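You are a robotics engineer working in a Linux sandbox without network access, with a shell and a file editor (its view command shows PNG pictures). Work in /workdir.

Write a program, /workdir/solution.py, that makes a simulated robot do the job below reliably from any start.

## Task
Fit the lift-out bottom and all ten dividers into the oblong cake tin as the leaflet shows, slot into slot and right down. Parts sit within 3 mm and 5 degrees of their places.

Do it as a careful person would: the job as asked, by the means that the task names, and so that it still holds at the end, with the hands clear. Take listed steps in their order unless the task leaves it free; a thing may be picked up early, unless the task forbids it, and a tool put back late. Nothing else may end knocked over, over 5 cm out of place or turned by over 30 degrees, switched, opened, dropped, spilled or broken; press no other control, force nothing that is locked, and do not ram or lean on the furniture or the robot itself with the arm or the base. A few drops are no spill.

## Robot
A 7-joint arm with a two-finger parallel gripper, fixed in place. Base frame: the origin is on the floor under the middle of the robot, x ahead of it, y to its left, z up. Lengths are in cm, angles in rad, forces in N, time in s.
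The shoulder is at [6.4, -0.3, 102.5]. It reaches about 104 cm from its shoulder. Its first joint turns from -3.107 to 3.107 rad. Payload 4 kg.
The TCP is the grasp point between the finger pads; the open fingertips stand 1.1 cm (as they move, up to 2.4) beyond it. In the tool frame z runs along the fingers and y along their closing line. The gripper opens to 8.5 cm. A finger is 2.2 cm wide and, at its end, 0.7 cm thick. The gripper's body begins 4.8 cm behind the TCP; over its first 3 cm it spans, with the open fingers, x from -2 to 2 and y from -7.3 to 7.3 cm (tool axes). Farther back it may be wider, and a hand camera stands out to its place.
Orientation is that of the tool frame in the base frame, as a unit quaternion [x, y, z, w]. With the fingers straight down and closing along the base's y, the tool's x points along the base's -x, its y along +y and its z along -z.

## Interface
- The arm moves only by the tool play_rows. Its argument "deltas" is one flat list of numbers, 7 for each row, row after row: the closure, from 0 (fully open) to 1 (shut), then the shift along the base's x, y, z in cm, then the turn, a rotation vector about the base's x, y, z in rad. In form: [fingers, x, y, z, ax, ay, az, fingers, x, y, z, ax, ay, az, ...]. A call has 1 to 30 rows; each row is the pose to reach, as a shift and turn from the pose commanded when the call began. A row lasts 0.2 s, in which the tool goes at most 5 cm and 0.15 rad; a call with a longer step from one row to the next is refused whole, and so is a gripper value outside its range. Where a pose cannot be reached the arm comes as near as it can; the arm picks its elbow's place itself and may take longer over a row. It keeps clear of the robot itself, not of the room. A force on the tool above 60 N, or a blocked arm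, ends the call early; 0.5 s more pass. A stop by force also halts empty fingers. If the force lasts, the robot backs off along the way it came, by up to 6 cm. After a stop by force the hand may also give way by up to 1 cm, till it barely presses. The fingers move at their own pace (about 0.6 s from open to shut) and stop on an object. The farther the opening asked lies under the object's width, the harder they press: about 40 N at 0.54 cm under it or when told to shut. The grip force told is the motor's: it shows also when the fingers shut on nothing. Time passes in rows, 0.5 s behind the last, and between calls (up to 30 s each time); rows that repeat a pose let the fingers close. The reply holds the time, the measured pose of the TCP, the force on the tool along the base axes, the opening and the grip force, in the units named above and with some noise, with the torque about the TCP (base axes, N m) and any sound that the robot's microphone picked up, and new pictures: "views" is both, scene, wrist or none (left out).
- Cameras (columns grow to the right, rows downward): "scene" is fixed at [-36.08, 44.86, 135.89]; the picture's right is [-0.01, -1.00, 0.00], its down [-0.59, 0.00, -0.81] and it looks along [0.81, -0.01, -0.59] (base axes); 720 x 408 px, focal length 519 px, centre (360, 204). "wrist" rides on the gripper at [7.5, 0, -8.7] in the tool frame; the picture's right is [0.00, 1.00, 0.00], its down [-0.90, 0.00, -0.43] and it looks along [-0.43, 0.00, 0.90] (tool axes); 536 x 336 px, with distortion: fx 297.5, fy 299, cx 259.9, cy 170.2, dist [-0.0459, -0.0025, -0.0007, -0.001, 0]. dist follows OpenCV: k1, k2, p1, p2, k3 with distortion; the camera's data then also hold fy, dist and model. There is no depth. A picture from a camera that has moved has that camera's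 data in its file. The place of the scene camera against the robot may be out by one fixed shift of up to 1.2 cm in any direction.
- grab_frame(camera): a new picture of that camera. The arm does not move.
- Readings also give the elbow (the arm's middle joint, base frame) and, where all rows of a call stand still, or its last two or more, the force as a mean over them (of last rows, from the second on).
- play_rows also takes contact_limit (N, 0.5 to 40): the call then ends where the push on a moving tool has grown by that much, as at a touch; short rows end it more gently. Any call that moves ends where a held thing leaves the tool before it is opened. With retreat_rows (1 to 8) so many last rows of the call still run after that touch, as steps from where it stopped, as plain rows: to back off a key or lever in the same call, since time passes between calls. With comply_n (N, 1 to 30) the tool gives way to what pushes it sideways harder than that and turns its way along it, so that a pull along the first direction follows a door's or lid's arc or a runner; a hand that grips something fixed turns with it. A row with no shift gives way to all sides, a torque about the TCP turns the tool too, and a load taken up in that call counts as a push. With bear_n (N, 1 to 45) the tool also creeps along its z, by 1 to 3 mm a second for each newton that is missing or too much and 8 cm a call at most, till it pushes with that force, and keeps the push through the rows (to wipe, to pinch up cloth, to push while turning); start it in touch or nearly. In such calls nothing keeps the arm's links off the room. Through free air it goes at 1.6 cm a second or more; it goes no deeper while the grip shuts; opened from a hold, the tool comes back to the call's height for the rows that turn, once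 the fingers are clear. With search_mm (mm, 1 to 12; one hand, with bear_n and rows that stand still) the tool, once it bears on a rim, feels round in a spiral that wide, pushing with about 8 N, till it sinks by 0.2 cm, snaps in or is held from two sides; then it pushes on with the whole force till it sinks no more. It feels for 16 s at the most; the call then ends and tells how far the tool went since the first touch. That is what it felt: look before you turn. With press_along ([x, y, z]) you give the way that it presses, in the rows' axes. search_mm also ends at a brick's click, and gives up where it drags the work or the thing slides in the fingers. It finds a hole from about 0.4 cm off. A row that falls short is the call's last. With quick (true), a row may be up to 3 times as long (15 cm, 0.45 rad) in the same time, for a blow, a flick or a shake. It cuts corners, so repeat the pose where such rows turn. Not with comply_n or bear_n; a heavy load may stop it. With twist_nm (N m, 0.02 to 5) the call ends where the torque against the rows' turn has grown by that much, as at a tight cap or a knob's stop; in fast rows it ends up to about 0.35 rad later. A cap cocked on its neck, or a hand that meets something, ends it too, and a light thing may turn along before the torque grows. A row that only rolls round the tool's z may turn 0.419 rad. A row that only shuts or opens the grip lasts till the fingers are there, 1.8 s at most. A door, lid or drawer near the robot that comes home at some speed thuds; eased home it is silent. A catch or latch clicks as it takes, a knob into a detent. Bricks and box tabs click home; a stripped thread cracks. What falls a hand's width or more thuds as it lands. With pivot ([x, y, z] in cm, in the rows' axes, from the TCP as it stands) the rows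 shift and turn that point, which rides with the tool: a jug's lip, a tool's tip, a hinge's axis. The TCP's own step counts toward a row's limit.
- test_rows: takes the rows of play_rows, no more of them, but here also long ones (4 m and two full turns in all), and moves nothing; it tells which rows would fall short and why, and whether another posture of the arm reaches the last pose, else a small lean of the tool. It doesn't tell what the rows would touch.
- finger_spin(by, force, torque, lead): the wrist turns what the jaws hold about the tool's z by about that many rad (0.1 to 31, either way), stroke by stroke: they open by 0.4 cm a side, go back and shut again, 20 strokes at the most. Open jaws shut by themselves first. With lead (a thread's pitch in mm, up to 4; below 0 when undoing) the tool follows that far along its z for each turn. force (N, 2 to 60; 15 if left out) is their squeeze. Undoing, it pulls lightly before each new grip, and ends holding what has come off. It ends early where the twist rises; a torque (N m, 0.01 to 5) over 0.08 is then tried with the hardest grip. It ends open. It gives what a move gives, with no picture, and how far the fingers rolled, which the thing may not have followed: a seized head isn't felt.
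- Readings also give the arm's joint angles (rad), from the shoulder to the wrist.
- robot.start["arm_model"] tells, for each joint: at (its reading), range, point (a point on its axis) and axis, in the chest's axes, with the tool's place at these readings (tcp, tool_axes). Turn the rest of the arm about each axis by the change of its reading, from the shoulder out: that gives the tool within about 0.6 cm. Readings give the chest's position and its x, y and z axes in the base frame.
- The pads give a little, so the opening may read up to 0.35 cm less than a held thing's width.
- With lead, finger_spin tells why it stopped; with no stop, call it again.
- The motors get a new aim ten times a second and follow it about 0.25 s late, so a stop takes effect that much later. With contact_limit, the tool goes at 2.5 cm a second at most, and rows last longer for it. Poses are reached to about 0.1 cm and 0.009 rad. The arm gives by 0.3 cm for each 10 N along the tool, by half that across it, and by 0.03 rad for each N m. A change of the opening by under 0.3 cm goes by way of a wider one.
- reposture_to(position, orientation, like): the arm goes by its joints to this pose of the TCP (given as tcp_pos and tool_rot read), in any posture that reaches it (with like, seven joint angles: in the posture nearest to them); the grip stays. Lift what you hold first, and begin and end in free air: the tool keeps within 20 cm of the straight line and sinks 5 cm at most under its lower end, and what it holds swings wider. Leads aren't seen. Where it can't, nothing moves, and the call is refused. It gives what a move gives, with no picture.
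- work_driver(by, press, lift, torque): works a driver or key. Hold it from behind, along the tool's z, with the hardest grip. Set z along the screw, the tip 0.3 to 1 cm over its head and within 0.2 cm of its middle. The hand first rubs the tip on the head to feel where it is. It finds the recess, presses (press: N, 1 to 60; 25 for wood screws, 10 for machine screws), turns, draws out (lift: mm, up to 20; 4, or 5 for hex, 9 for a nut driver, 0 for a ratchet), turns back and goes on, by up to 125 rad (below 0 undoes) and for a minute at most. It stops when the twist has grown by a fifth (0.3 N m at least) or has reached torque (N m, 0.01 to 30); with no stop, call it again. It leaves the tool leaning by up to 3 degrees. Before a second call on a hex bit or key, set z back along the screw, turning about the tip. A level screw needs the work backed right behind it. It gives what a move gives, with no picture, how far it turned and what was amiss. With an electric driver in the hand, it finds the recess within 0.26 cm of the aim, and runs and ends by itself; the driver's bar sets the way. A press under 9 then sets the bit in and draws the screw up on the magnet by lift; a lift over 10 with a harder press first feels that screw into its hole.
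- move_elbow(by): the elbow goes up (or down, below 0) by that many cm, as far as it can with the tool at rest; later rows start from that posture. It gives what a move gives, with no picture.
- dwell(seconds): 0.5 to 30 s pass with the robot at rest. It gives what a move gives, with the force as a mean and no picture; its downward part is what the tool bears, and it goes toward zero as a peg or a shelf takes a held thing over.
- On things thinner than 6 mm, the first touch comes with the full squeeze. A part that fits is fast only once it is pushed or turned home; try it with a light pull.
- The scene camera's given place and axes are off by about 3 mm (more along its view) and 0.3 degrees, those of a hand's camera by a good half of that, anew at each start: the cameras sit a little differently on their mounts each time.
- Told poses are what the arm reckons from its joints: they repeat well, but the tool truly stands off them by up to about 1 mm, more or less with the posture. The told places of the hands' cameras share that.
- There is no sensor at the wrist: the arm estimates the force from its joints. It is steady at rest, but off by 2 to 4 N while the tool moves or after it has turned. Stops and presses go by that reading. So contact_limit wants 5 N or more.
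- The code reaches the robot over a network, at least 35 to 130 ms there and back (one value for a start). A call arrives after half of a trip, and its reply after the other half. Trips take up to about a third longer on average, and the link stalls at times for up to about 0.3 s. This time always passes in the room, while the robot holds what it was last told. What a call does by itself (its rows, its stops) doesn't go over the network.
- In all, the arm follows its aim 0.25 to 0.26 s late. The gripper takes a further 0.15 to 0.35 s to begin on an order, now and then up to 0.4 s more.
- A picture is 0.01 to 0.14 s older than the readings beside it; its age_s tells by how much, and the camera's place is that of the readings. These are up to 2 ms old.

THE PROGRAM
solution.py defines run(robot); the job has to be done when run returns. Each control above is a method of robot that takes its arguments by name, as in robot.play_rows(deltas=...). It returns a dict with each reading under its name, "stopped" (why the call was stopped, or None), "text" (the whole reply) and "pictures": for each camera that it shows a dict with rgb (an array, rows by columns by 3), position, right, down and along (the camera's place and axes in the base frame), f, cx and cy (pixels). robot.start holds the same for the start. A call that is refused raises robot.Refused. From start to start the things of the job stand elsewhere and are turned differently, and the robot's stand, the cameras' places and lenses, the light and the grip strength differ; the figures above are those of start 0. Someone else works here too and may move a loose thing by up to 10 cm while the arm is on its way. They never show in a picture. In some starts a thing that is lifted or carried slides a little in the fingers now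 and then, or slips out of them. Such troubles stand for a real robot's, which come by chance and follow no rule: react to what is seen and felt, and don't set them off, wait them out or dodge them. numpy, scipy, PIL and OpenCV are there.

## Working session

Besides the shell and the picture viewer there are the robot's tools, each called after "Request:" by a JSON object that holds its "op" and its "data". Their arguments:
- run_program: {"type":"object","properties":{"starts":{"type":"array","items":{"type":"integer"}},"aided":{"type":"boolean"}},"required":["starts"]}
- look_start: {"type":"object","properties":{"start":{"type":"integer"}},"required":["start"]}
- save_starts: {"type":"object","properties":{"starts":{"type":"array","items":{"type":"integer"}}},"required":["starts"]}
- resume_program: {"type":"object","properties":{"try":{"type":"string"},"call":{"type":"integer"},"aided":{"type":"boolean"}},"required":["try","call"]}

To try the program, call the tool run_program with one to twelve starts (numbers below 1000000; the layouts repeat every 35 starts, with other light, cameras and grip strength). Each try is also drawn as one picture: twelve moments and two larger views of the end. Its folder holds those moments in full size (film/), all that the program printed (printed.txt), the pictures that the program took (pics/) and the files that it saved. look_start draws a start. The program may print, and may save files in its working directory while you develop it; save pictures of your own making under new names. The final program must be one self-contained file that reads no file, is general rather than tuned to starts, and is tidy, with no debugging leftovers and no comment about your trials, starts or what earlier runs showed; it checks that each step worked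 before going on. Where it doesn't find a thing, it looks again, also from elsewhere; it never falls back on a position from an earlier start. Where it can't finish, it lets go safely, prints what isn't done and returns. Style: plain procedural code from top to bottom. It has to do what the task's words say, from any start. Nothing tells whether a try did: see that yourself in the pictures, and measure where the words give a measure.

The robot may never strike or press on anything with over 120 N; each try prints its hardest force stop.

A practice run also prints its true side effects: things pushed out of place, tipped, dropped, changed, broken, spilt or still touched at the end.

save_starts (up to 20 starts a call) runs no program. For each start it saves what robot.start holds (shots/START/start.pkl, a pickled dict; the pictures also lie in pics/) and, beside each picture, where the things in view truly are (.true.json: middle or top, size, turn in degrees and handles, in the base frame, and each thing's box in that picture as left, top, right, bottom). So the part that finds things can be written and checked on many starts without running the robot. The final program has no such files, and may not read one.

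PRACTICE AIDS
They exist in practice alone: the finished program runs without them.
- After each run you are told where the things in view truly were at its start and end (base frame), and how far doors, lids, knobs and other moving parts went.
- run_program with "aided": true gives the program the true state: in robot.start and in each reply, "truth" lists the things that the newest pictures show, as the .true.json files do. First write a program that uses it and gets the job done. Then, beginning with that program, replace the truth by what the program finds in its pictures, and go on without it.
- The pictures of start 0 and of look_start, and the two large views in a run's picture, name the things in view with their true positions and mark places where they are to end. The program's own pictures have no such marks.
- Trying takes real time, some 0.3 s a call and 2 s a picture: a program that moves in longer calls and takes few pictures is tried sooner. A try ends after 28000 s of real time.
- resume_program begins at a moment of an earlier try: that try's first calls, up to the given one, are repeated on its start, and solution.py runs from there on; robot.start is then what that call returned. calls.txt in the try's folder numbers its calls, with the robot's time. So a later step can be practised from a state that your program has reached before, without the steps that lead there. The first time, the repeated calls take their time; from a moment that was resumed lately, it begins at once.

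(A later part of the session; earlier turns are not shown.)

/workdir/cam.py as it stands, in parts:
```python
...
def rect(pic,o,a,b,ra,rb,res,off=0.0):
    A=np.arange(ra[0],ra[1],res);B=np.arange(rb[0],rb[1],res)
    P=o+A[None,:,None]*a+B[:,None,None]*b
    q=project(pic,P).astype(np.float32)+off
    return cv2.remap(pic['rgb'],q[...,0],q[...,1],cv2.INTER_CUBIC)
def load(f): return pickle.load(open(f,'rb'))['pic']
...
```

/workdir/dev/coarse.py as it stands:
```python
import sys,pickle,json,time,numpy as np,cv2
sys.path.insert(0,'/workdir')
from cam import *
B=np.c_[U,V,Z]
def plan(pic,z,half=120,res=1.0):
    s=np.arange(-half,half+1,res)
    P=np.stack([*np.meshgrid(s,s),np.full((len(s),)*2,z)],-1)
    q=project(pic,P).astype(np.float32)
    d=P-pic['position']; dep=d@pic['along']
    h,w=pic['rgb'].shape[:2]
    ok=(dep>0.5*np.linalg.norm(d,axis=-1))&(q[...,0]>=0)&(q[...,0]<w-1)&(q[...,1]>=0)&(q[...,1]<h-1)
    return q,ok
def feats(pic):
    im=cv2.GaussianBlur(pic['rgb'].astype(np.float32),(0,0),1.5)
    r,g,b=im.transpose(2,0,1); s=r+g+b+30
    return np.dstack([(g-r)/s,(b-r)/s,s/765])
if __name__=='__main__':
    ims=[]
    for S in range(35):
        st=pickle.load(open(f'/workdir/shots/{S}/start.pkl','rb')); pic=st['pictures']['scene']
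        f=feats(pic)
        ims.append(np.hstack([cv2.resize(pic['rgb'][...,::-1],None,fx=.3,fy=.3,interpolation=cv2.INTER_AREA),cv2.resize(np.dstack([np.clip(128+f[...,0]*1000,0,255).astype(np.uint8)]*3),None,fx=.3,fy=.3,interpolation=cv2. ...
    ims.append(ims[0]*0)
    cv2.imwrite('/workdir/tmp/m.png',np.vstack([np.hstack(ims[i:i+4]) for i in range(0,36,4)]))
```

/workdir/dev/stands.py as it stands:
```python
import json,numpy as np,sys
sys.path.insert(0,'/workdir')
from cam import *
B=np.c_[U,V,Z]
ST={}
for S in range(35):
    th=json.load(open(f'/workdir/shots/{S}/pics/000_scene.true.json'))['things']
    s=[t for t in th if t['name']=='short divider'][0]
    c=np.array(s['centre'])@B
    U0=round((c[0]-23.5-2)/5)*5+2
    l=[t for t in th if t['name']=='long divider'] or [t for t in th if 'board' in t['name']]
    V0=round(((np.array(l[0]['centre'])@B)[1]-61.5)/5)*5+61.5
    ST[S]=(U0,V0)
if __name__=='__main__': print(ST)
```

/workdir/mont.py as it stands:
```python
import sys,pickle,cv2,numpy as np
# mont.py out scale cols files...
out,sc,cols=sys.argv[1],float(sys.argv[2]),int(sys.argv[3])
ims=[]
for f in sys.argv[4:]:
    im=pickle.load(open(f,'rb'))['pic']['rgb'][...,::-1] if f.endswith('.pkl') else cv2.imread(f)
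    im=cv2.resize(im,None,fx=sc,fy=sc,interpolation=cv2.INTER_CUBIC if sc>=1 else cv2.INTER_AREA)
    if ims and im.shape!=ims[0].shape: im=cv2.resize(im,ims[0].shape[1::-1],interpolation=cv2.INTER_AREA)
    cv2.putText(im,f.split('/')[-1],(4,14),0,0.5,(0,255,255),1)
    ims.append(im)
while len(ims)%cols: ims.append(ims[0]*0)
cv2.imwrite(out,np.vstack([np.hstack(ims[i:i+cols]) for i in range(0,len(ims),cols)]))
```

Request:
{"op": "run_program", "data": {"starts": [0,7,10,14,17,22,23,24,27,32], "aided": true}}

```text
start 0: the program ran to its end; ended at 35 s after 11 calls; force stops 0; side effects: none; picture: runs/011_start0/film.png
truly, at the start (base frame, cm): lift-out bottom middle [28.6, 44.2, 77.1], turned -45.0 degrees; long divider middle [16.8, 70.2, 76.2], turned 45.0 degrees; long divider middle [19.7, 67.2, 76.2], turned 45.0 degrees; long divider middle [22.7, 64.3, 76.2], turned 45.0 degrees; short divider middle [44.9, 23.0, 76.2], turned -45.0 degrees; short divider middle [48.1, 26.2, 76.2], turned -45.0 degrees; short divider middle [51.3, 29.3, 76.2], turned -45.0 degrees; short divider middle [54.4, 32.5, 76.2], turned -45.0 degrees; short divider middle [57.6, 35.7, 76.2], turned -45.0 degrees; short divider middle [60.8, 38.9, 76.2], turned -45.0 degrees; short divider middle [64.0, 42.1, 76.2], turned -45.0 degrees; divider board middle [37.8, 49.1, 74.3], turned -45.0 degrees; oblong cake tin middle [41.6, 57.1, 76.4], turned -45.0 degrees
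truly, at the end (base frame, cm): lift-out bottom middle [28.6, 44.2, 77.1], turned -45.0 degrees; long divider middle [16.8, 70.2, 76.2], turned 45.0 degrees; long divider middle [19.7, 67.2, 76.2], turned 45.0 degrees; long divider middle [22.7, 64.3, 76.2], turned 45.0 degrees; short divider middle [44.9, 23.0, 76.2], turned -45.0 degrees; short divider middle [48.1, 26.2, 76.2], turned -45.0 degrees; short divider middle [51.3, 29.3, 76.2], turned -45.0 degrees; short divider middle [54.4, 32.5, 76.2], turned -45.0 degrees; short divider middle [57.6, 35.7, 76.2], turned -45.0 degrees; short divider middle [60.8, 38.9, 76.2], turned -45.0 degrees; short divider middle [64.0, 42.1, 76.2], turned -45.0 degrees; green t-shirt middle [3.3, 79.6, 76.0], its own corners (two of the hem, then the upper outer ends) [[1.6, 84.3, 73.6], [2.8, 78.2, 76.1], [3.3, 92.2, 73.6], [-4.7, 75.9, 73.5]], the middle of its top edge [15.8, 80.8, 73.7], 20% lying open; wash tray middle [12.2, 88.5, 75.5], turned -45.0 degrees; oblong cake tin middle [41.6, 57.1, 76.4], turned -45.0 degrees; divider board middle [37.8, 49.1, 74.3], turned -45.0 degrees; orange t-shirt middle [21.0, 97.4, 76.0], its own corners (two of the hem, then the upper outer ends) [[22.8, 92.8, 73.6], [21.5, 98.9, 76.1], [21.0, 84.9, 73.6], [29.1, 101.2, 73.5]], the middle of its top edge [8.5, 96.2, 73.7], 20% lying open

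start 7: the program ran to its end; ended at 35 s after 11 calls; force stops 0; side effects: none; picture: runs/011_start7/film.png
truly, at the start (base frame, cm): lift-out bottom middle [27.4, 27.6, 77.1], turned 136.0 degrees; long divider middle [16.8, 56.1, 76.2], turned 45.0 degrees; long divider middle [19.7, 53.1, 76.2], turned 45.0 degrees; long divider middle [22.7, 50.1, 76.2], turned 45.0 degrees; short divider middle [44.9, 8.8, 76.2], turned -45.0 degrees; short divider middle [48.1, 12.0, 76.2], turned -45.0 degrees; short divider middle [51.3, 15.2, 76.2], turned -45.0 degrees; short divider middle [54.4, 18.4, 76.2], turned -45.0 degrees; short divider middle [57.6, 21.6, 76.2], turned -45.0 degrees; short divider middle [60.8, 24.7, 76.2], turned -45.0 degrees; short divider middle [64.0, 27.9, 76.2], turned -45.0 degrees; divider board middle [37.8, 35.0, 74.3], turned -45.0 degrees; folded maroon t-shirt middle [71.2, 4.4, 76.1], turned -44.0 degrees; oblong cake tin middle [41.6, 43.0, 76.4], turned -45.0 degrees; folded grey t-shirt middle [71.5, 5.3, 74.0], turned -46.0 degrees
truly, at the end (base frame, cm): lift-out bottom middle [27.4, 27.6, 77.1], turned 136.0 degrees; long divider middle [16.8, 56.1, 76.2], turned 45.0 degrees; long divider middle [19.7, 53.1, 76.2], turned 45.0 degrees; long divider middle [22.7, 50.1, 76.2], turned 45.0 degrees; short divider middle [44.9, 8.8, 76.2], turned -45.0 degrees; short divider middle [48.1, 12.0, 76.2], turned -45.0 degrees; short divider middle [51.3, 15.2, 76.2], turned -45.0 degrees; short divider middle [54.4, 18.4, 76.2], turned -45.0 degrees; short divider middle [57.6, 21.6, 76.2], turned -45.0 degrees; short divider middle [60.8, 24.7, 76.2], turned -45.0 degrees; short divider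 middle [64.0, 27.9, 76.2], turned -45.0 degrees; green t-shirt middle [3.3, 65.5, 76.0], its own corners (two of the hem, then the upper outer ends) [[1.6, 70.1, 73.6], [2.8, 64.0, 76.1], [3.3, 78.1, 73.6], [-4.7, 61.7, 73.5]], the middle of its top edge [15.8, 66.7, 73.7], 20% lying open; wash tray middle [12.2, 74.4, 75.5], turned -45.0 degrees; oblong cake tin middle [41.6, 43.0, 76.4], turned -45.0 degrees; divider board middle [37.8, 35.0, 74.3], turned -45.0 degrees; orange t-shirt middle [21.0, 83.3, 76.0], its own corners (two of the hem, then the upper outer ends) [[22.8, 78.6, 73.6], [21.5, 84.7, 76.1], [21.0, 70.7, 73.6], [29.1, 87.0, 73.5]], the middle of its top edge [8.5, 82.1, 73.7], 20% lying open

start 10: the program ran to its end; ended at 35 s after 11 calls; force stops 0; side effects: none; picture: runs/011_start10/film.png
truly, at the start (base frame, cm): lift-out bottom middle [32.2, 33.6, 77.1], turned -45.0 degrees; long divider middle [20.3, 59.6, 76.2], turned 45.0 degrees; long divider middle [23.3, 56.6, 76.2], turned 45.0 degrees; long divider middle [26.2, 53.7, 76.2], turned 45.0 degrees; short divider middle [48.4, 12.4, 76.2], turned -45.0 degrees; short divider middle [51.6, 15.6, 76.2], turned -45.0 degrees; short divider middle [54.8, 18.7, 76.2], turned -45.0 degrees; short divider middle [58.0, 21.9, 76.2], turned -45.0 degrees; short divider middle [61.2, 25.1, 76.2], turned -45.0 degrees; short divider middle [64.3, 28.3, 76.2], turned -45.0 degrees; short divider middle [67.5, 31.5, 76.2], turned -45.0 degrees; divider board middle [41.4, 38.5, 74.3], turned -45.0 degrees
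truly, at the end (base frame, cm): lift-out bottom middle [32.2, 33.6, 77.1], turned -45.0 degrees; long divider middle [20.3, 59.6, 76.2], turned 45.0 degrees; long divider middle [23.3, 56.6, 76.2], turned 45.0 degrees; long divider middle [26.2, 53.7, 76.2], turned 45.0 degrees; short divider middle [48.4, 12.4, 76.2], turned -45.0 degrees; short divider middle [67.5, 31.5, 76.2], turned -45.0 degrees; green t-shirt middle [6.8, 69.0, 76.0], its own corners (two of the hem, then the upper outer ends) [[5.1, 73.7, 73.6], [6.3, 67.6, 76.1], [6.8, 81.6, 73.6], [-1.2, 65.3, 73.5]], the middle of its top edge [19.4, 70.2, 73.7], 20% lying open; wash tray middle [15.7, 77.9, 75.5], turned -45.0 degrees; oblong cake tin middle [45.1, 46.5, 76.4], turned -45.0 degrees; divider board middle [41.4, 38.5, 74.3], turned -45.0 degrees; orange t-shirt middle [24.6, 86.8, 76.0], its own corners (two of the hem, then the upper outer ends) [[26.3, 82.2, 73.6], [25.1, 88.3, 76.1], [24.6, 74.2, 73.6], [32.6, 90.6, 73.5]], the middle of its top edge [12.0, 85.6, 73.7], 20% lying open; leaflet middle [61.0, 66.4, 86.3], turned -53.0 degrees

start 14: the program ran to its end; ended at 35 s after 11 calls; force stops 0; side effects: none; picture: runs/011_start14/film.png
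truly, at the start (base frame, cm): lift-out bottom middle [39.2, 40.7, 77.1], turned -45.0 degrees; long divider middle [27.4, 66.7, 76.2], turned 45.0 degrees; long divider middle [30.3, 63.7, 76.2], turned 45.0 degrees; long divider middle [33.3, 60.7, 76.2], turned 45.0 degrees; short divider middle [55.5, 19.4, 76.2], turned -45.0 degrees; short divider middle [58.7, 22.6, 76.2], turned -45.0 degrees; short divider middle [61.9, 25.8, 76.2], turned -45.0 degrees; short divider middle [65.1, 29.0, 76.2], turned -45.0 degrees; short divider middle [68.2, 32.2, 76.2], turned -45.0 degrees; short divider middle [71.4, 35.4, 76.2], turned -45.0 degrees; short divider middle [74.6, 38.5, 76.2], turned -45.0 degrees
truly, at the end (base frame, cm): lift-out bottom middle [39.2, 40.7, 77.1], turned -45.0 degrees; long divider middle [27.4, 66.7, 76.2], turned 45.0 degrees; long divider middle [30.3, 63.7, 76.2], turned 45.0 degrees; long divider middle [33.3, 60.7, 76.2], turned 45.0 degrees; short divider middle [55.5, 19.4, 76.2], turned -45.0 degrees; short divider middle [58.7, 22.6, 76.2], turned -45.0 degrees; short divider middle [61.9, 25.8, 76.2], turned -45.0 degrees; short divider middle [65.1, 29.0, 76.2], turned -45.0 degrees; short divider middle [68.2, 32.2, 76.2], turned -45.0 degrees; short divider middle [71.4, 35.4, 76.2], turned -45.0 degrees; short divider middle [74.6, 38.5, 76.2], turned -45.0 degrees; green t-shirt middle [13.9, 76.1, 76.0], its own corners (two of the hem, then the upper outer ends) [[12.2, 80.7, 73.6], [13.4, 74.7, 76.1], [13.9, 88.7, 73.6], [5.9, 72.4, 73.5]], the middle of its top edge [26.4, 77.3, 73.7], 20% lying open; wash tray middle [22.8, 85.0, 75.5], turned -45.0 degrees; oblong cake tin middle [52.2, 53.6, 76.4], turned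 -45.0 degrees; divider board middle [48.4, 45.6, 74.3], turned -45.0 degrees; orange t-shirt middle [31.7, 93.9, 76.0], its own corners (two of the hem, then the upper outer ends) [[33.4, 89.2, 73.6], [32.2, 95.3, 76.1], [31.6, 81.3, 73.6], [39.7, 97.6, 73.5]], the middle of its top edge [19.1, 92.7, 73.7], 20% lying open

start 17: the program ran to its end; ended at 36 s after 11 calls; force stops 0; side effects: none; picture: runs/011_start17/film.png
truly, at the start (base frame, cm): lift-out bottom middle [42.8, 30.1, 77.1], turned -45.0 degrees; long divider middle [30.9, 56.1, 76.2], turned 45.0 degrees; long divider middle [33.9, 53.1, 76.2], turned 45.0 degrees; long divider middle [36.8, 50.1, 76.2], turned 45.0 degrees; short divider middle [59.0, 8.8, 76.2], turned -45.0 degrees; short divider middle [62.2, 12.0, 76.2], turned -45.0 degrees; short divider middle [65.4, 15.2, 76.2], turned -45.0 degrees; short divider middle [68.6, 18.4, 76.2], turned -45.0 degrees; short divider middle [71.8, 21.6, 76.2], turned -45.0 degrees; short divider middle [75.0, 24.7, 76.2], turned -45.0 degrees; short divider middle [78.1, 27.9, 76.2], turned -45.0 degrees; divider board middle [52.0, 35.0, 74.3], turned -45.0 degrees; oblong cake tin middle [55.7, 43.0, 76.4], turned -45.0 degrees
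truly, at the end (base frame, cm): lift-out bottom middle [42.8, 30.1, 77.1], turned -45.0 degrees; long divider middle [30.9, 56.1, 76.2], turned 45.0 degrees; long divider middle [33.9, 53.1, 76.2], turned 45.0 degrees; long divider middle [36.8, 50.1, 76.2], turned 45.0 degrees; short divider middle [59.0, 8.8, 76.2], turned -45.0 degrees; short divider middle [62.2, 12.0, 76.2], turned -45.0 degrees; short divider middle [65.4, 15.2, 76.2], turned -45.0 degrees; short divider middle [68.6, 18.4, 76.2], turned -45.0 degrees; short divider middle [71.8, 21.6, 76.2], turned -45.0 degrees; short divider middle [75.0, 24.7, 76.2], turned -45.0 degrees; short divider middle [78.1, 27.9, 76.2], turned -45.0 degrees; green t-shirt middle [17.4, 65.5, 76.0], its own corners (two of the hem, then the upper outer ends) [[15.7, 70.1, 73.6], [16.9, 64.0, 76.1], [17.5, 78.1, 73.6], [9.4, 61.7, 73.5]], the middle of its top edge [30.0, 66.7, 73.7], 20% lying open; wash tray middle [26.3, 74.4, 75.5], turned -45.0 degrees; oblong cake tin middle [55.7, 43.0, 76.4], turned -45.0 degrees; divider board middle [52.0, 35.0, 74.3], turned -45.0 degrees; orange t-shirt middle [35.2, 83.3, 76.0], its own corners (two of the hem, then the upper outer ends) [[36.9, 78.6, 73.6], [35.7, 84.7, 76.1], [35.2, 70.7, 73.6], [43.2, 87.0, 73.5]], the middle of its top edge [22.7, 82.1, 73.7], 20% lying open

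start 22: the program ran to its end; ended at 36 s after 11 calls; force stops 0; side effects: none; picture: runs/011_start22/film.png
truly, at the start (base frame, cm): lift-out bottom middle [28.6, 37.1, 77.1], turned -45.0 degrees; long divider middle [16.8, 63.1, 76.2], turned 45.0 degrees; long divider middle [19.7, 60.2, 76.2], turned 45.0 degrees; long divider middle [22.7, 57.2, 76.2], turned 45.0 degrees; short divider middle [44.9, 15.9, 76.2], turned -45.0 degrees; short divider middle [48.1, 19.1, 76.2], turned -45.0 degrees; short divider middle [51.3, 22.3, 76.2], turned -45.0 degrees; short divider middle [54.4, 25.5, 76.2], turned -45.0 degrees; short divider middle [57.6, 28.6, 76.2], turned -45.0 degrees; short divider middle [60.8, 31.8, 76.2], turned -45.0 degrees; short divider middle [64.0, 35.0, 76.2], turned -45.0 degrees; folded maroon t-shirt middle [71.2, 11.4, 76.1], turned -44.0 degrees; folded grey t-shirt middle [71.5, 12.4, 74.0], turned -46.0 degrees
truly, at the end (base frame, cm): lift-out bottom middle [28.6, 37.1, 77.1], turned -45.0 degrees; long divider middle [16.8, 63.1, 76.2], turned 45.0 degrees; long divider middle [19.7, 60.2, 76.2], turned 45.0 degrees; long divider middle [22.7, 57.2, 76.2], turned 45.0 degrees; short divider middle [44.9, 15.9, 76.2], turned -45.0 degrees; short divider middle [48.1, 19.1, 76.2], turned -45.0 degrees; short divider middle [51.3, 22.3, 76.2], turned -45.0 degrees; short divider middle [54.4, 25.5, 76.2], turned -45.0 degrees; short divider middle [57.6, 28.6, 76.2], turned -45.0 degrees; short divider middle [60.8, 31.8, 76.2], turned -45.0 degrees; short divider middle [64.0, 35.0, 76.2], turned -45.0 degrees; green t-shirt middle [3.3, 72.5, 76.0], its own corners (two of the hem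, then the upper outer ends) [[1.6, 77.2, 73.6], [2.8, 71.1, 76.1], [3.3, 85.1, 73.6], [-4.7, 68.8, 73.5]], the middle of its top edge [15.8, 73.8, 73.7], 20% lying open; wash tray middle [12.2, 81.5, 75.5], turned -45.0 degrees; oblong cake tin middle [41.6, 50.1, 76.4], turned -45.0 degrees; divider board middle [37.8, 42.1, 74.3], turned -45.0 degrees; orange t-shirt middle [21.0, 90.4, 76.0], its own corners (two of the hem, then the upper outer ends) [[22.8, 85.7, 73.6], [21.5, 91.8, 76.1], [21.0, 77.8, 73.6], [29.1, 94.1, 73.5]], the middle of its top edge [8.5, 89.2, 73.7], 20% lying open

start 23: the program ran to its end; ended at 33 s after 11 calls; force stops 0; side effects: none; picture: runs/011_start23/film.png
truly, at the start (base frame, cm): lift-out bottom middle [35.7, 44.2, 77.1], turned -45.0 degrees; long divider middle [23.8, 70.2, 76.2], turned 45.0 degrees; long divider middle [26.8, 67.2, 76.2], turned 45.0 degrees; long divider middle [29.8, 64.3, 76.2], turned 45.0 degrees; short divider middle [52.0, 23.0, 76.2], turned -45.0 degrees; short divider middle [55.2, 26.2, 76.2], turned -45.0 degrees; short divider middle [58.3, 29.3, 76.2], turned -45.0 degrees; short divider middle [61.5, 32.5, 76.2], turned -45.0 degrees; short divider middle [64.7, 35.7, 76.2], turned -45.0 degrees; short divider middle [67.9, 38.9, 76.2], turned -45.0 degrees; short divider middle [71.1, 42.1, 76.2], turned -45.0 degrees
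truly, at the end (base frame, cm): lift-out bottom middle [35.7, 44.2, 77.1], turned -45.0 degrees; long divider middle [23.8, 70.2, 76.2], turned 45.0 degrees; long divider middle [26.8, 67.2, 76.2], turned 45.0 degrees; long divider middle [29.8, 64.3, 76.2], turned 45.0 degrees; short divider middle [52.0, 23.0, 76.2], turned -45.0 degrees; short divider middle [55.2, 26.2, 76.2], turned -45.0 degrees; short divider middle [58.3, 29.3, 76.2], turned -45.0 degrees; short divider middle [61.5, 32.5, 76.2], turned -45.0 degrees; short divider middle [64.7, 35.7, 76.2], turned -45.0 degrees; short divider middle [67.9, 38.9, 76.2], turned -45.0 degrees; short divider middle [71.1, 42.1, 76.2], turned -45.0 degrees; green t-shirt middle [10.3, 79.6, 76.0], its own corners (two of the hem, then the upper outer ends) [[8.6, 84.3, 73.6], [9.8, 78.2, 76.1], [10.4, 92.2, 73.6], [2.3, 75.9, 73.5]], the middle of its top edge [22.9, 80.8, 73.7], 20% lying open; wash tray middle [19.2, 88.5, 75.5], turned -45.0 degrees; oblong cake tin middle [48.6, 57.1, 76.4], turned -45.0 degrees; divider board middle [44.9, 49.1, 74.3], turned -45.0 degrees; orange t-shirt middle [28.1, 97.4, 76.0], its own corners (two of the hem, then the upper outer ends) [[29.8, 92.8, 73.6], [28.6, 98.9, 76.1], [28.1, 84.9, 73.6], [36.1, 101.2, 73.5]], the middle of its top edge [15.6, 96.2, 73.7], 20% lying open

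start 24: the program ran to its end; ended at 36 s after 11 calls; force stops 0; side effects: none; picture: runs/011_start24/film.png
truly, at the start (base frame, cm): lift-out bottom middle [33.4, 23.6, 77.1], turned 135.0 degrees; long divider middle [20.3, 52.5, 76.2], turned 45.0 degrees; long divider middle [23.3, 49.6, 76.2], turned 45.0 degrees; long divider middle [26.2, 46.6, 76.2], turned 45.0 degrees; short divider middle [48.4, 5.3, 76.2], turned -45.0 degrees; short divider middle [51.6, 8.5, 76.2], turned -45.0 degrees; short divider middle [54.8, 11.7, 76.2], turned -45.0 degrees; short divider middle [58.0, 14.8, 76.2], turned -45.0 degrees; short divider middle [61.2, 18.0, 76.2], turned -45.0 degrees; short divider middle [64.3, 21.2, 76.2], turned -45.0 degrees; short divider middle [67.5, 24.4, 76.2], turned -45.0 degrees; folded maroon t-shirt middle [74.8, 0.8, 76.1], turned -44.0 degrees
truly, at the end (base frame, cm): lift-out bottom middle [33.4, 23.6, 77.1], turned 135.0 degrees; long divider middle [20.3, 52.5, 76.2], turned 45.0 degrees; long divider middle [23.3, 49.6, 76.2], turned 45.0 degrees; long divider middle [26.2, 46.6, 76.2], turned 45.0 degrees; short divider middle [48.4, 5.3, 76.2], turned -45.0 degrees; short divider middle [51.6, 8.5, 76.2], turned -45.0 degrees; short divider middle [54.8, 11.7, 76.2], turned -45.0 degrees; short divider middle [58.0, 14.8, 76.2], turned -45.0 degrees; short divider middle [61.2, 18.0, 76.2], turned -45.0 degrees; short divider middle [64.3, 21.2, 76.2], turned -45.0 degrees; short divider middle [67.5, 24.4, 76.2], turned -45.0 degrees; green t-shirt middle [6.8, 61.9, 76.0], its own corners (two of the hem, then the upper outer ends) [[5.1, 66.6, 73.6], [6.3, 60.5, 76.1], [6.8, 74.5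, 73.6], [-1.2, 58.2, 73.5]], the middle of its top edge [19.4, 63.2, 73.7], 20% lying open; wash tray middle [15.7, 70.9, 75.5], turned -45.0 degrees; oblong cake tin middle [45.1, 39.5, 76.4], turned -45.0 degrees; divider board middle [41.4, 31.5, 74.3], turned -45.0 degrees; orange t-shirt middle [24.6, 79.8, 76.0], its own corners (two of the hem, then the upper outer ends) [[26.3, 75.1, 73.6], [25.1, 81.2, 76.1], [24.6, 67.2, 73.6], [32.6, 83.5, 73.5]], the middle of its top edge [12.0, 78.6, 73.7], 20% lying open

start 27: the program ran to its end; ended at 34 s after 11 calls; force stops 0; side effects: none; picture: runs/011_start27/film.png
truly, at the start (base frame, cm): lift-out bottom middle [42.8, 37.1, 77.1], turned -45.0 degrees; long divider middle [30.9, 63.1, 76.2], turned 45.0 degrees; long divider middle [33.9, 60.2, 76.2], turned 45.0 degrees; long divider middle [36.8, 57.2, 76.2], turned 45.0 degrees; short divider middle [59.0, 15.9, 76.2], turned -45.0 degrees; short divider middle [62.2, 19.1, 76.2], turned -45.0 degrees; short divider middle [65.4, 22.3, 76.2], turned -45.0 degrees; short divider middle [68.6, 25.5, 76.2], turned -45.0 degrees; short divider middle [71.8, 28.6, 76.2], turned -45.0 degrees; short divider middle [75.0, 31.8, 76.2], turned -45.0 degrees; short divider middle [78.1, 35.0, 76.2], turned -45.0 degrees; divider board middle [52.0, 42.1, 74.3], turned -45.0 degrees
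truly, at the end (base frame, cm): lift-out bottom middle [42.8, 37.1, 77.1], turned -45.0 degrees; long divider middle [30.9, 63.1, 76.2], turned 45.0 degrees; long divider middle [33.9, 60.2, 76.2], turned 45.0 degrees; long divider middle [36.8, 57.2, 76.2], turned 45.0 degrees; short divider middle [59.0, 15.9, 76.2], turned -45.0 degrees; short divider middle [62.2, 19.1, 76.2], turned -45.0 degrees; short divider middle [65.4, 22.3, 76.2], turned -45.0 degrees; short divider middle [68.6, 25.5, 76.2], turned -45.0 degrees; short divider middle [71.8, 28.6, 76.2], turned -45.0 degrees; short divider middle [75.0, 31.8, 76.2], turned -45.0 degrees; short divider middle [78.1, 35.0, 76.2], turned -45.0 degrees; green t-shirt middle [17.4, 72.5, 76.0], its own corners (two of the hem, then the upper outer ends) [[15.7, 77.2, 73.6], [16.9, 71.1, 76.1], [17.5, 85.1, 73.6], [9.4, 68.8, 73.5]], the middle of its top edge [30.0, 73.8, 73.7], 20% lying open; wash tray middle [26.3, 81.5, 75.5], turned -45.0 degrees; oblong cake tin middle [55.7, 50.1, 76.4], turned -45.0 degrees; divider board middle [52.0, 42.1, 74.3], turned -45.0 degrees; orange t-shirt middle [35.2, 90.4, 76.0], its own corners (two of the hem, then the upper outer ends) [[36.9, 85.7, 73.6], [35.7, 91.8, 76.1], [35.2, 77.8, 73.6], [43.2, 94.1, 73.5]], the middle of its top edge [22.7, 89.2, 73.7], 20% lying open

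start 32: the program ran to its end; ended at 35 s after 11 calls; force stops 0; side effects: none; picture: runs/011_start32/film.png
truly, at the start (base frame, cm): lift-out bottom middle [35.7, 37.1, 77.1], turned -45.0 degrees; long divider middle [23.8, 63.1, 76.2], turned 45.0 degrees; long divider middle [26.8, 60.2, 76.2], turned 45.0 degrees; long divider middle [29.8, 57.2, 76.2], turned 45.0 degrees; short divider middle [52.0, 15.9, 76.2], turned -45.0 degrees; short divider middle [55.2, 19.1, 76.2], turned -45.0 degrees; short divider middle [58.3, 22.3, 76.2], turned -45.0 degrees; short divider middle [61.5, 25.5, 76.2], turned -45.0 degrees; short divider middle [64.7, 28.6, 76.2], turned -45.0 degrees; short divider middle [67.9, 31.8, 76.2], turned -45.0 degrees; short divider middle [71.1, 35.0, 76.2], turned -45.0 degrees
truly, at the end (base frame, cm): lift-out bottom middle [35.7, 37.1, 77.1], turned -45.0 degrees; long divider middle [23.8, 63.1, 76.2], turned 45.0 degrees; long divider middle [26.8, 60.2, 76.2], turned 45.0 degrees; long divider middle [29.8, 57.2, 76.2], turned 45.0 degrees; short divider middle [52.0, 15.9, 76.2], turned -45.0 degrees; short divider middle [55.2, 19.1, 76.2], turned -45.0 degrees; short divider middle [58.3, 22.3, 76.2], turned -45.0 degrees; short divider middle [61.5, 25.5, 76.2], turned -45.0 degrees; short divider middle [64.7, 28.6, 76.2], turned -45.0 degrees; short divider middle [67.9, 31.8, 76.2], turned -45.0 degrees; short divider middle [71.1, 35.0, 76.2], turned -45.0 degrees; green t-shirt middle [10.3, 72.5, 76.0], its own corners (two of the hem, then the upper outer ends) [[8.6, 77.2, 73.6], [9.8, 71.1, 76.1], [10.4, 85.1, 73.6], [2.3, 68.8, 73.5]], the middle of its top edge [22.9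, 73.8, 73.7], 20% lying open; wash tray middle [19.2, 81.5, 75.5], turned -45.0 degrees; oblong cake tin middle [48.6, 50.1, 76.4], turned -45.0 degrees; divider board middle [44.9, 42.1, 74.3], turned -45.0 degrees; orange t-shirt middle [28.1, 90.4, 76.0], its own corners (two of the hem, then the upper outer ends) [[29.8, 85.7, 73.6], [28.6, 91.8, 76.1], [28.1, 77.8, 73.6], [36.1, 94.1, 73.5]], the middle of its top edge [15.6, 89.2, 73.7], 20% lying open
```

```bash
cd /workdir
cut -c1-1500 runs/011_start14/log.txt; for s in 7 24 22 27; do grep -v '^[0-9-]' runs/011_start$s/log.txt | grep -E '^(over|c0|c2|s0|b|l1)' | cut -c1-200; done; python3 mont.py tmp/m.png 0.75 4 runs/011_start14/{over,c0,c1,c2,s0,s1,s2,b,l0,l1}.pkl runs/011_start24/{over,c0,c1,c2,s0,s1,s2,b,l0,l1}.pkl
```

```text
2 66.5 [2.075, -0.761, 1.372, 1.532, 0.756, 1.735, 2.519] dict_keys(['stopped', 'text', 't', 'tcp_pos', 'tool_rot', 'wrist_force', 'wrist_torque', 'opening', 'finger_force', 'joint angles', 'elbow', 'chest position', 'chest axes', 'truth', 'pictures', 'arm_model']) {'at': [2.07502, -0.76079, 1.37253, 1.5324, 0.75503, 1.73416, 2.51834], 'range': [[-3.05433, 3.05433], [-2.19911, 2.19911], [-3.05433, 3.05433], [0.03491, 2.53073], [-3.05433, 3.05433], [-2.04204, 2.04204], [-3.05433, 3.05433]], 'point': [[6.0, 0.0, -12.84], [6.47, 0.26, 0.0], [14.04, -12.13, 15.24], [20.72, -24.5, 30.91], [37.1, -12.18, 34.74], [45.58, -6.07, 36.48], [45.58, -6.05, 19.73]], 'axis': [[0.0, 0.0, 1.0], [-0.8756, -0.4831, 0.0], [-0.3331, 0.6037, -0.7243], [-0.5155, 0.5266, 0.676], [-0.8017, -0.5749, -0.1634], [-0.5827, 0.8127, -0.0002], [-0.0007, -0.0002, 1.0]], 'slides': [False, False, False, False, False, False, False], 'tcp': [45.59, -6.05, 5.53], 'tool_axes': [[-1.0, 0.0011, -0.0007], [0.0011, 1.0, 0.0002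], [0.0007, 0.0002, -1.0]]}
t: 8.0
tcp_pos: [48.67, 49.5, 110.14]
tool_rot: [0.92, 0.381, 0.077, -0.04]
wrist_force: [-0.6, 3.1, 4.5]
wrist_torque: [-0.38, -0.31, -0.02]
opening: 8.51
finger_force: 0.0
joint angles: [0.934, 0.784, 0.297, 0.524, -0.232, 1.677, 0.002]
elbow: [24.2, 23.71, 132.09]
chest position: [-0.01, -0.0, 102.49]
chest axes: [[1.0, 0.0, 0.0], [0.0, 1.0, 0.0], [0.0, 0.0, 1.0]]
over [ 0.01  0.02 -0.02 -5.59  1.66  0.74] None [0.932, 0.798, 0.297, 0.497, -0.23, 1.698, -0.002] 9.1
c0 [-0.04 -0.04  0.02  2.19  0.1   3.26] None [0.867, 0.997, 0.049, 0.475, -0.042, 1.588, 1.515] 12.5
c1 [-0.02  0.    0.03 -3.19  2.36  1.25] None [0.904, 1.011, 0.227, 0.447, -0.197, 1.618, -0.021] 15.9
c2 [ 0.01  0.01 -0.05 -3.22  2.52 -1.27] None [0.951, 1.014, 0.449, 0.463, -0.387, 1.625, -1.543] 19.2
s0 [ 0.02  0.01 -0.01  1.63 -0.28 -3.46] None [0.588, 1.091, 0.419, 0.482, -0.386, 1.435, -1.189] 21.6
s1 [-0.04 -0.03  0.01  1.85 -0.77 -0.49] None [0.634, 0.789, 0.461, 1.127, -0.335, 1.293, -0.988] 23.4
s2 [ 0.01  0.02  0.02 -2.93 -3.38  0.49] None [0.464, 0.768, 0.099, 1.114, -0.07, 1.264, 0.412] 26.7
b [ 0.05  0.02 -0.01  0.32  4.46 -1.36] None [0.915, 0.588, 0.059, 1.36, -0.038, 1.197, -0.068] 29.1
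l0 [-0.02  0.03 -0.02  3.69  1.53  0.49] None [1.222, 1.059, 0.082, 0.51, -0.073, 1.573, -0.398] 31.5
l1 [-0.03 -0.03  0.   -0.    0.   -0.49] None [1.168, 1.072, -0.154, 0.559, 0.136, 1.518, 1.107] 34.9
over [ 0.   -0.    0.06 -1.85 -0.77  3.11] None [0.874, 0.632, -0.01, 0.775, 0.007, 1.737, -0.094] 9.3
c0 [ 0.07 -0.03 -0.02 -1.85  0.77 -4.95] None [0.695, 0.677, -0.36, 1.157, 0.229, 1.346, 1.319] 12.7
c2 [ 0.    0.04 -0.05  3.7  -1.53  1.36] None [1.07, 0.654, 0.374, 1.183, -0.232, 1.342, -1.499] 19.5
s0 [-0.06 -0.04 -0.01 -0.77 -1.85  1.36] None [0.581, 0.848, 0.353, 0.981, -0.269, 1.349, -1.068] 21.8
b [-0.04  0.03  0.02  1.85  0.77  3.11] None [0.813, 0.274, -0.136, 1.873, 0.042, 0.997, -0.178] 29.7
l1 [ 0.02  0.04 -0.04  2.16 -5.23 -0.49] None [1.042, 0.749, -0.517, 1.332, 0.38, 1.155, 0.761] 35.5
over [ 0.08  0.02 -0.02 -4.91  6.62 -3.97] None [0.775, 0.632, -0.028, 0.777, 0.016, 1.74, -0.012] 10.0
c0 [ 0.02  0.02  0.07 -4.78  4.14  3.97] None [0.609, 0.672, -0.353, 1.161, 0.222, 1.349, 1.419] 13.4
c2 [ 0.05  0.   -0.    1.85 -0.77  5.82] None [0.986, 0.649, 0.384, 1.192, -0.236, 1.339, -1.401] 20.3
s0 [ 0.01 -0.03 -0.01  1.85 -0.77 -0.49] None [0.49, 0.908, 0.358, 0.859, -0.284, 1.414, -1.005] 22.7
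b [-0.    0.01  0.    0.77 -1.85  0.49] None [0.689, 0.267, -0.126, 1.883, 0.042, 0.991, -0.047] 30.5
l1 [ 0.07 -0.04  0.04  1.85 -0.77  1.36] None [0.927, 0.702, -0.538, 1.428, 0.379, 1.115, 0.829] 36.4
over [ 0.02 -0.02 -0.02  1.05 -2.39  1.24] None [0.984, 0.768, 0.127, 0.52, -0.094, 1.826, -0.131] 9.7
c0 [-0.04 -0.01  0.07 -1.08  2.61 -2.34] None [0.895, 0.806, -0.14, 0.871, 0.101, 1.471, 1.351] 13.1
c2 [-0.02  0.02 -0.08  5.99  4.01 -0.49] None [1.154, 0.822, 0.529, 0.895, -0.387, 1.503, -1.536] 19.9
s0 [ 0.04 -0.    0.02  0.   -0.   -0.49] None [0.689, 0.963, 0.487, 0.763, -0.396, 1.482, -1.145] 22.3
b [-0.01 -0.    0.05 -3.7  -1.53 -1.36] None [1.063, 0.393, 0.056, 1.689, -0.021, 1.063, -0.218] 30.1
l1 [-0.02 -0.03 -0.03 -2.93  3.38 -0.49] None [1.213, 0.878, -0.311, 1.002, 0.243, 1.299, 0.874] 35.9
over [ 0.03  0.   -0.05  2.65  0.69 -5.2 ] None [0.817, 0.808, 0.136, 0.468, -0.11, 1.709, 0.024] 8.8
c0 [ 0.06 -0.01  0.    5.99 -6.46  0.58] None [0.764, 0.984, -0.093, 0.508, 0.08, 1.562, 1.546] 12.2
c2 [ 0.02 -0.03 -0.03 -3.21 -2.56 -1.42] None [0.864, 0.997, 0.344, 0.489, -0.291, 1.6, -1.492] 18.9
s0 [-0.01 -0.03 -0.01  1.2  -2.64  1.23] None [0.506, 1.091, 0.319, 0.48, -0.298, 1.388, -1.143] 21.2
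b [ 0.02 -0.02  0.01 -0.77  1.85 -1.36] None [0.761, 0.583, -0.044, 1.368, 0.026, 1.192, -0.024] 28.7
l1 [ 0.02  0.03 -0.02  1.85 -0.77 -0.49] None [1.04, 1.012, -0.316, 0.714, 0.269, 1.442, 1.11] 34.4
```

View /workdir/tmp/m.png

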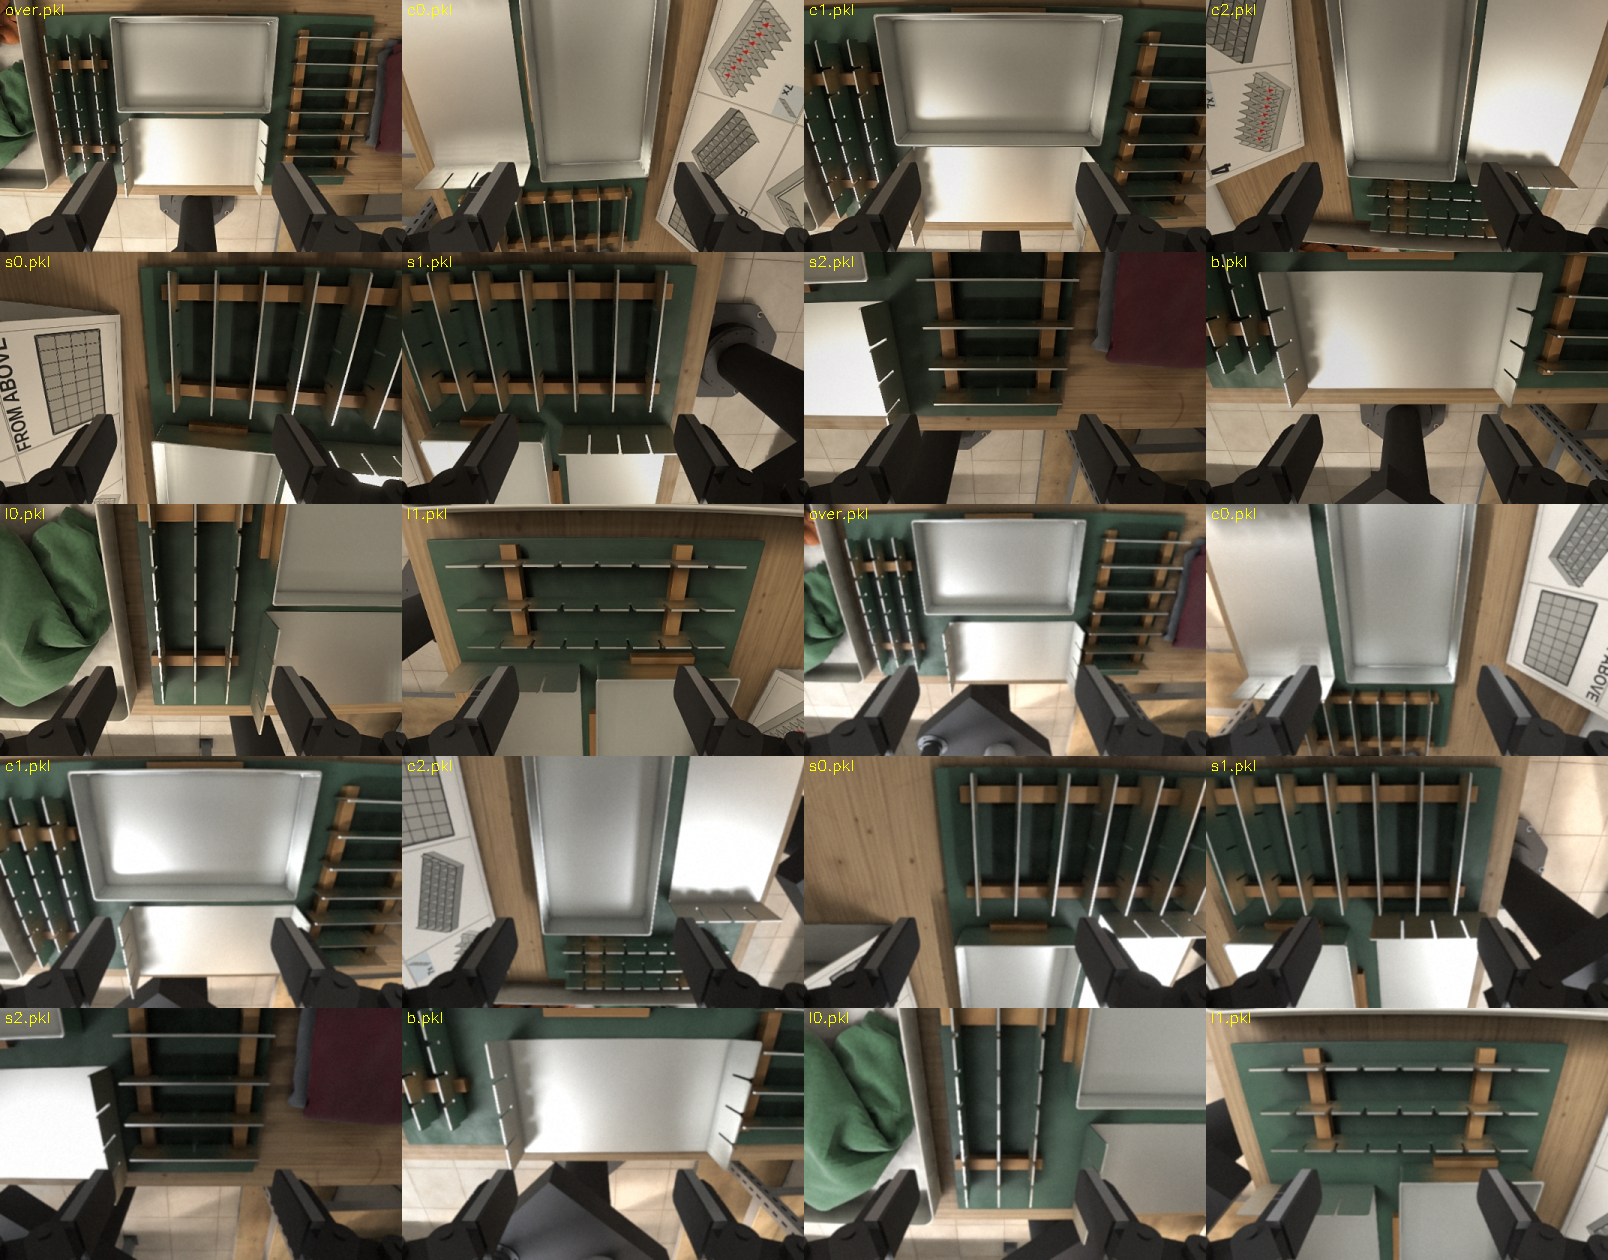

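```bash
cd /workdir && cat > dev/zoom1.py <<'E'
import sys,pickle,numpy as np,cv2
sys.path.insert(0,'/workdir')
from cam import *
rows=[]
for S in [0,7,10,14,17,22,23,24,27,32]:
    d=pickle.load(open(f'runs/011_start{S}/l1.pkl','rb')); o=d['board'][:3,3]
    for u in (-29.8,-25.6,-21.4):
        im=rect(d['pic'],o+u*U+4*Z,V,U,(-15,15),(-0.5,0.5),0.02)
        im=np.ascontiguousarray(im[...,::-1])
        for x in [-13.75,13.75]+[3.5*k+s for k in range(-3,4) for s in(-.35,.35)]:
            c=int(round((x+15)/0.02)); im[-6:,c]=(0,255,255)
        cv2.putText(im,str(S),(2,14),0,0.5,(0,255,255),1)
        rows.append(im)
cv2.imwrite('tmp/m.png',np.vstack(rows))
E
python3 dev/zoom1.py
```

```text
(no output)
```

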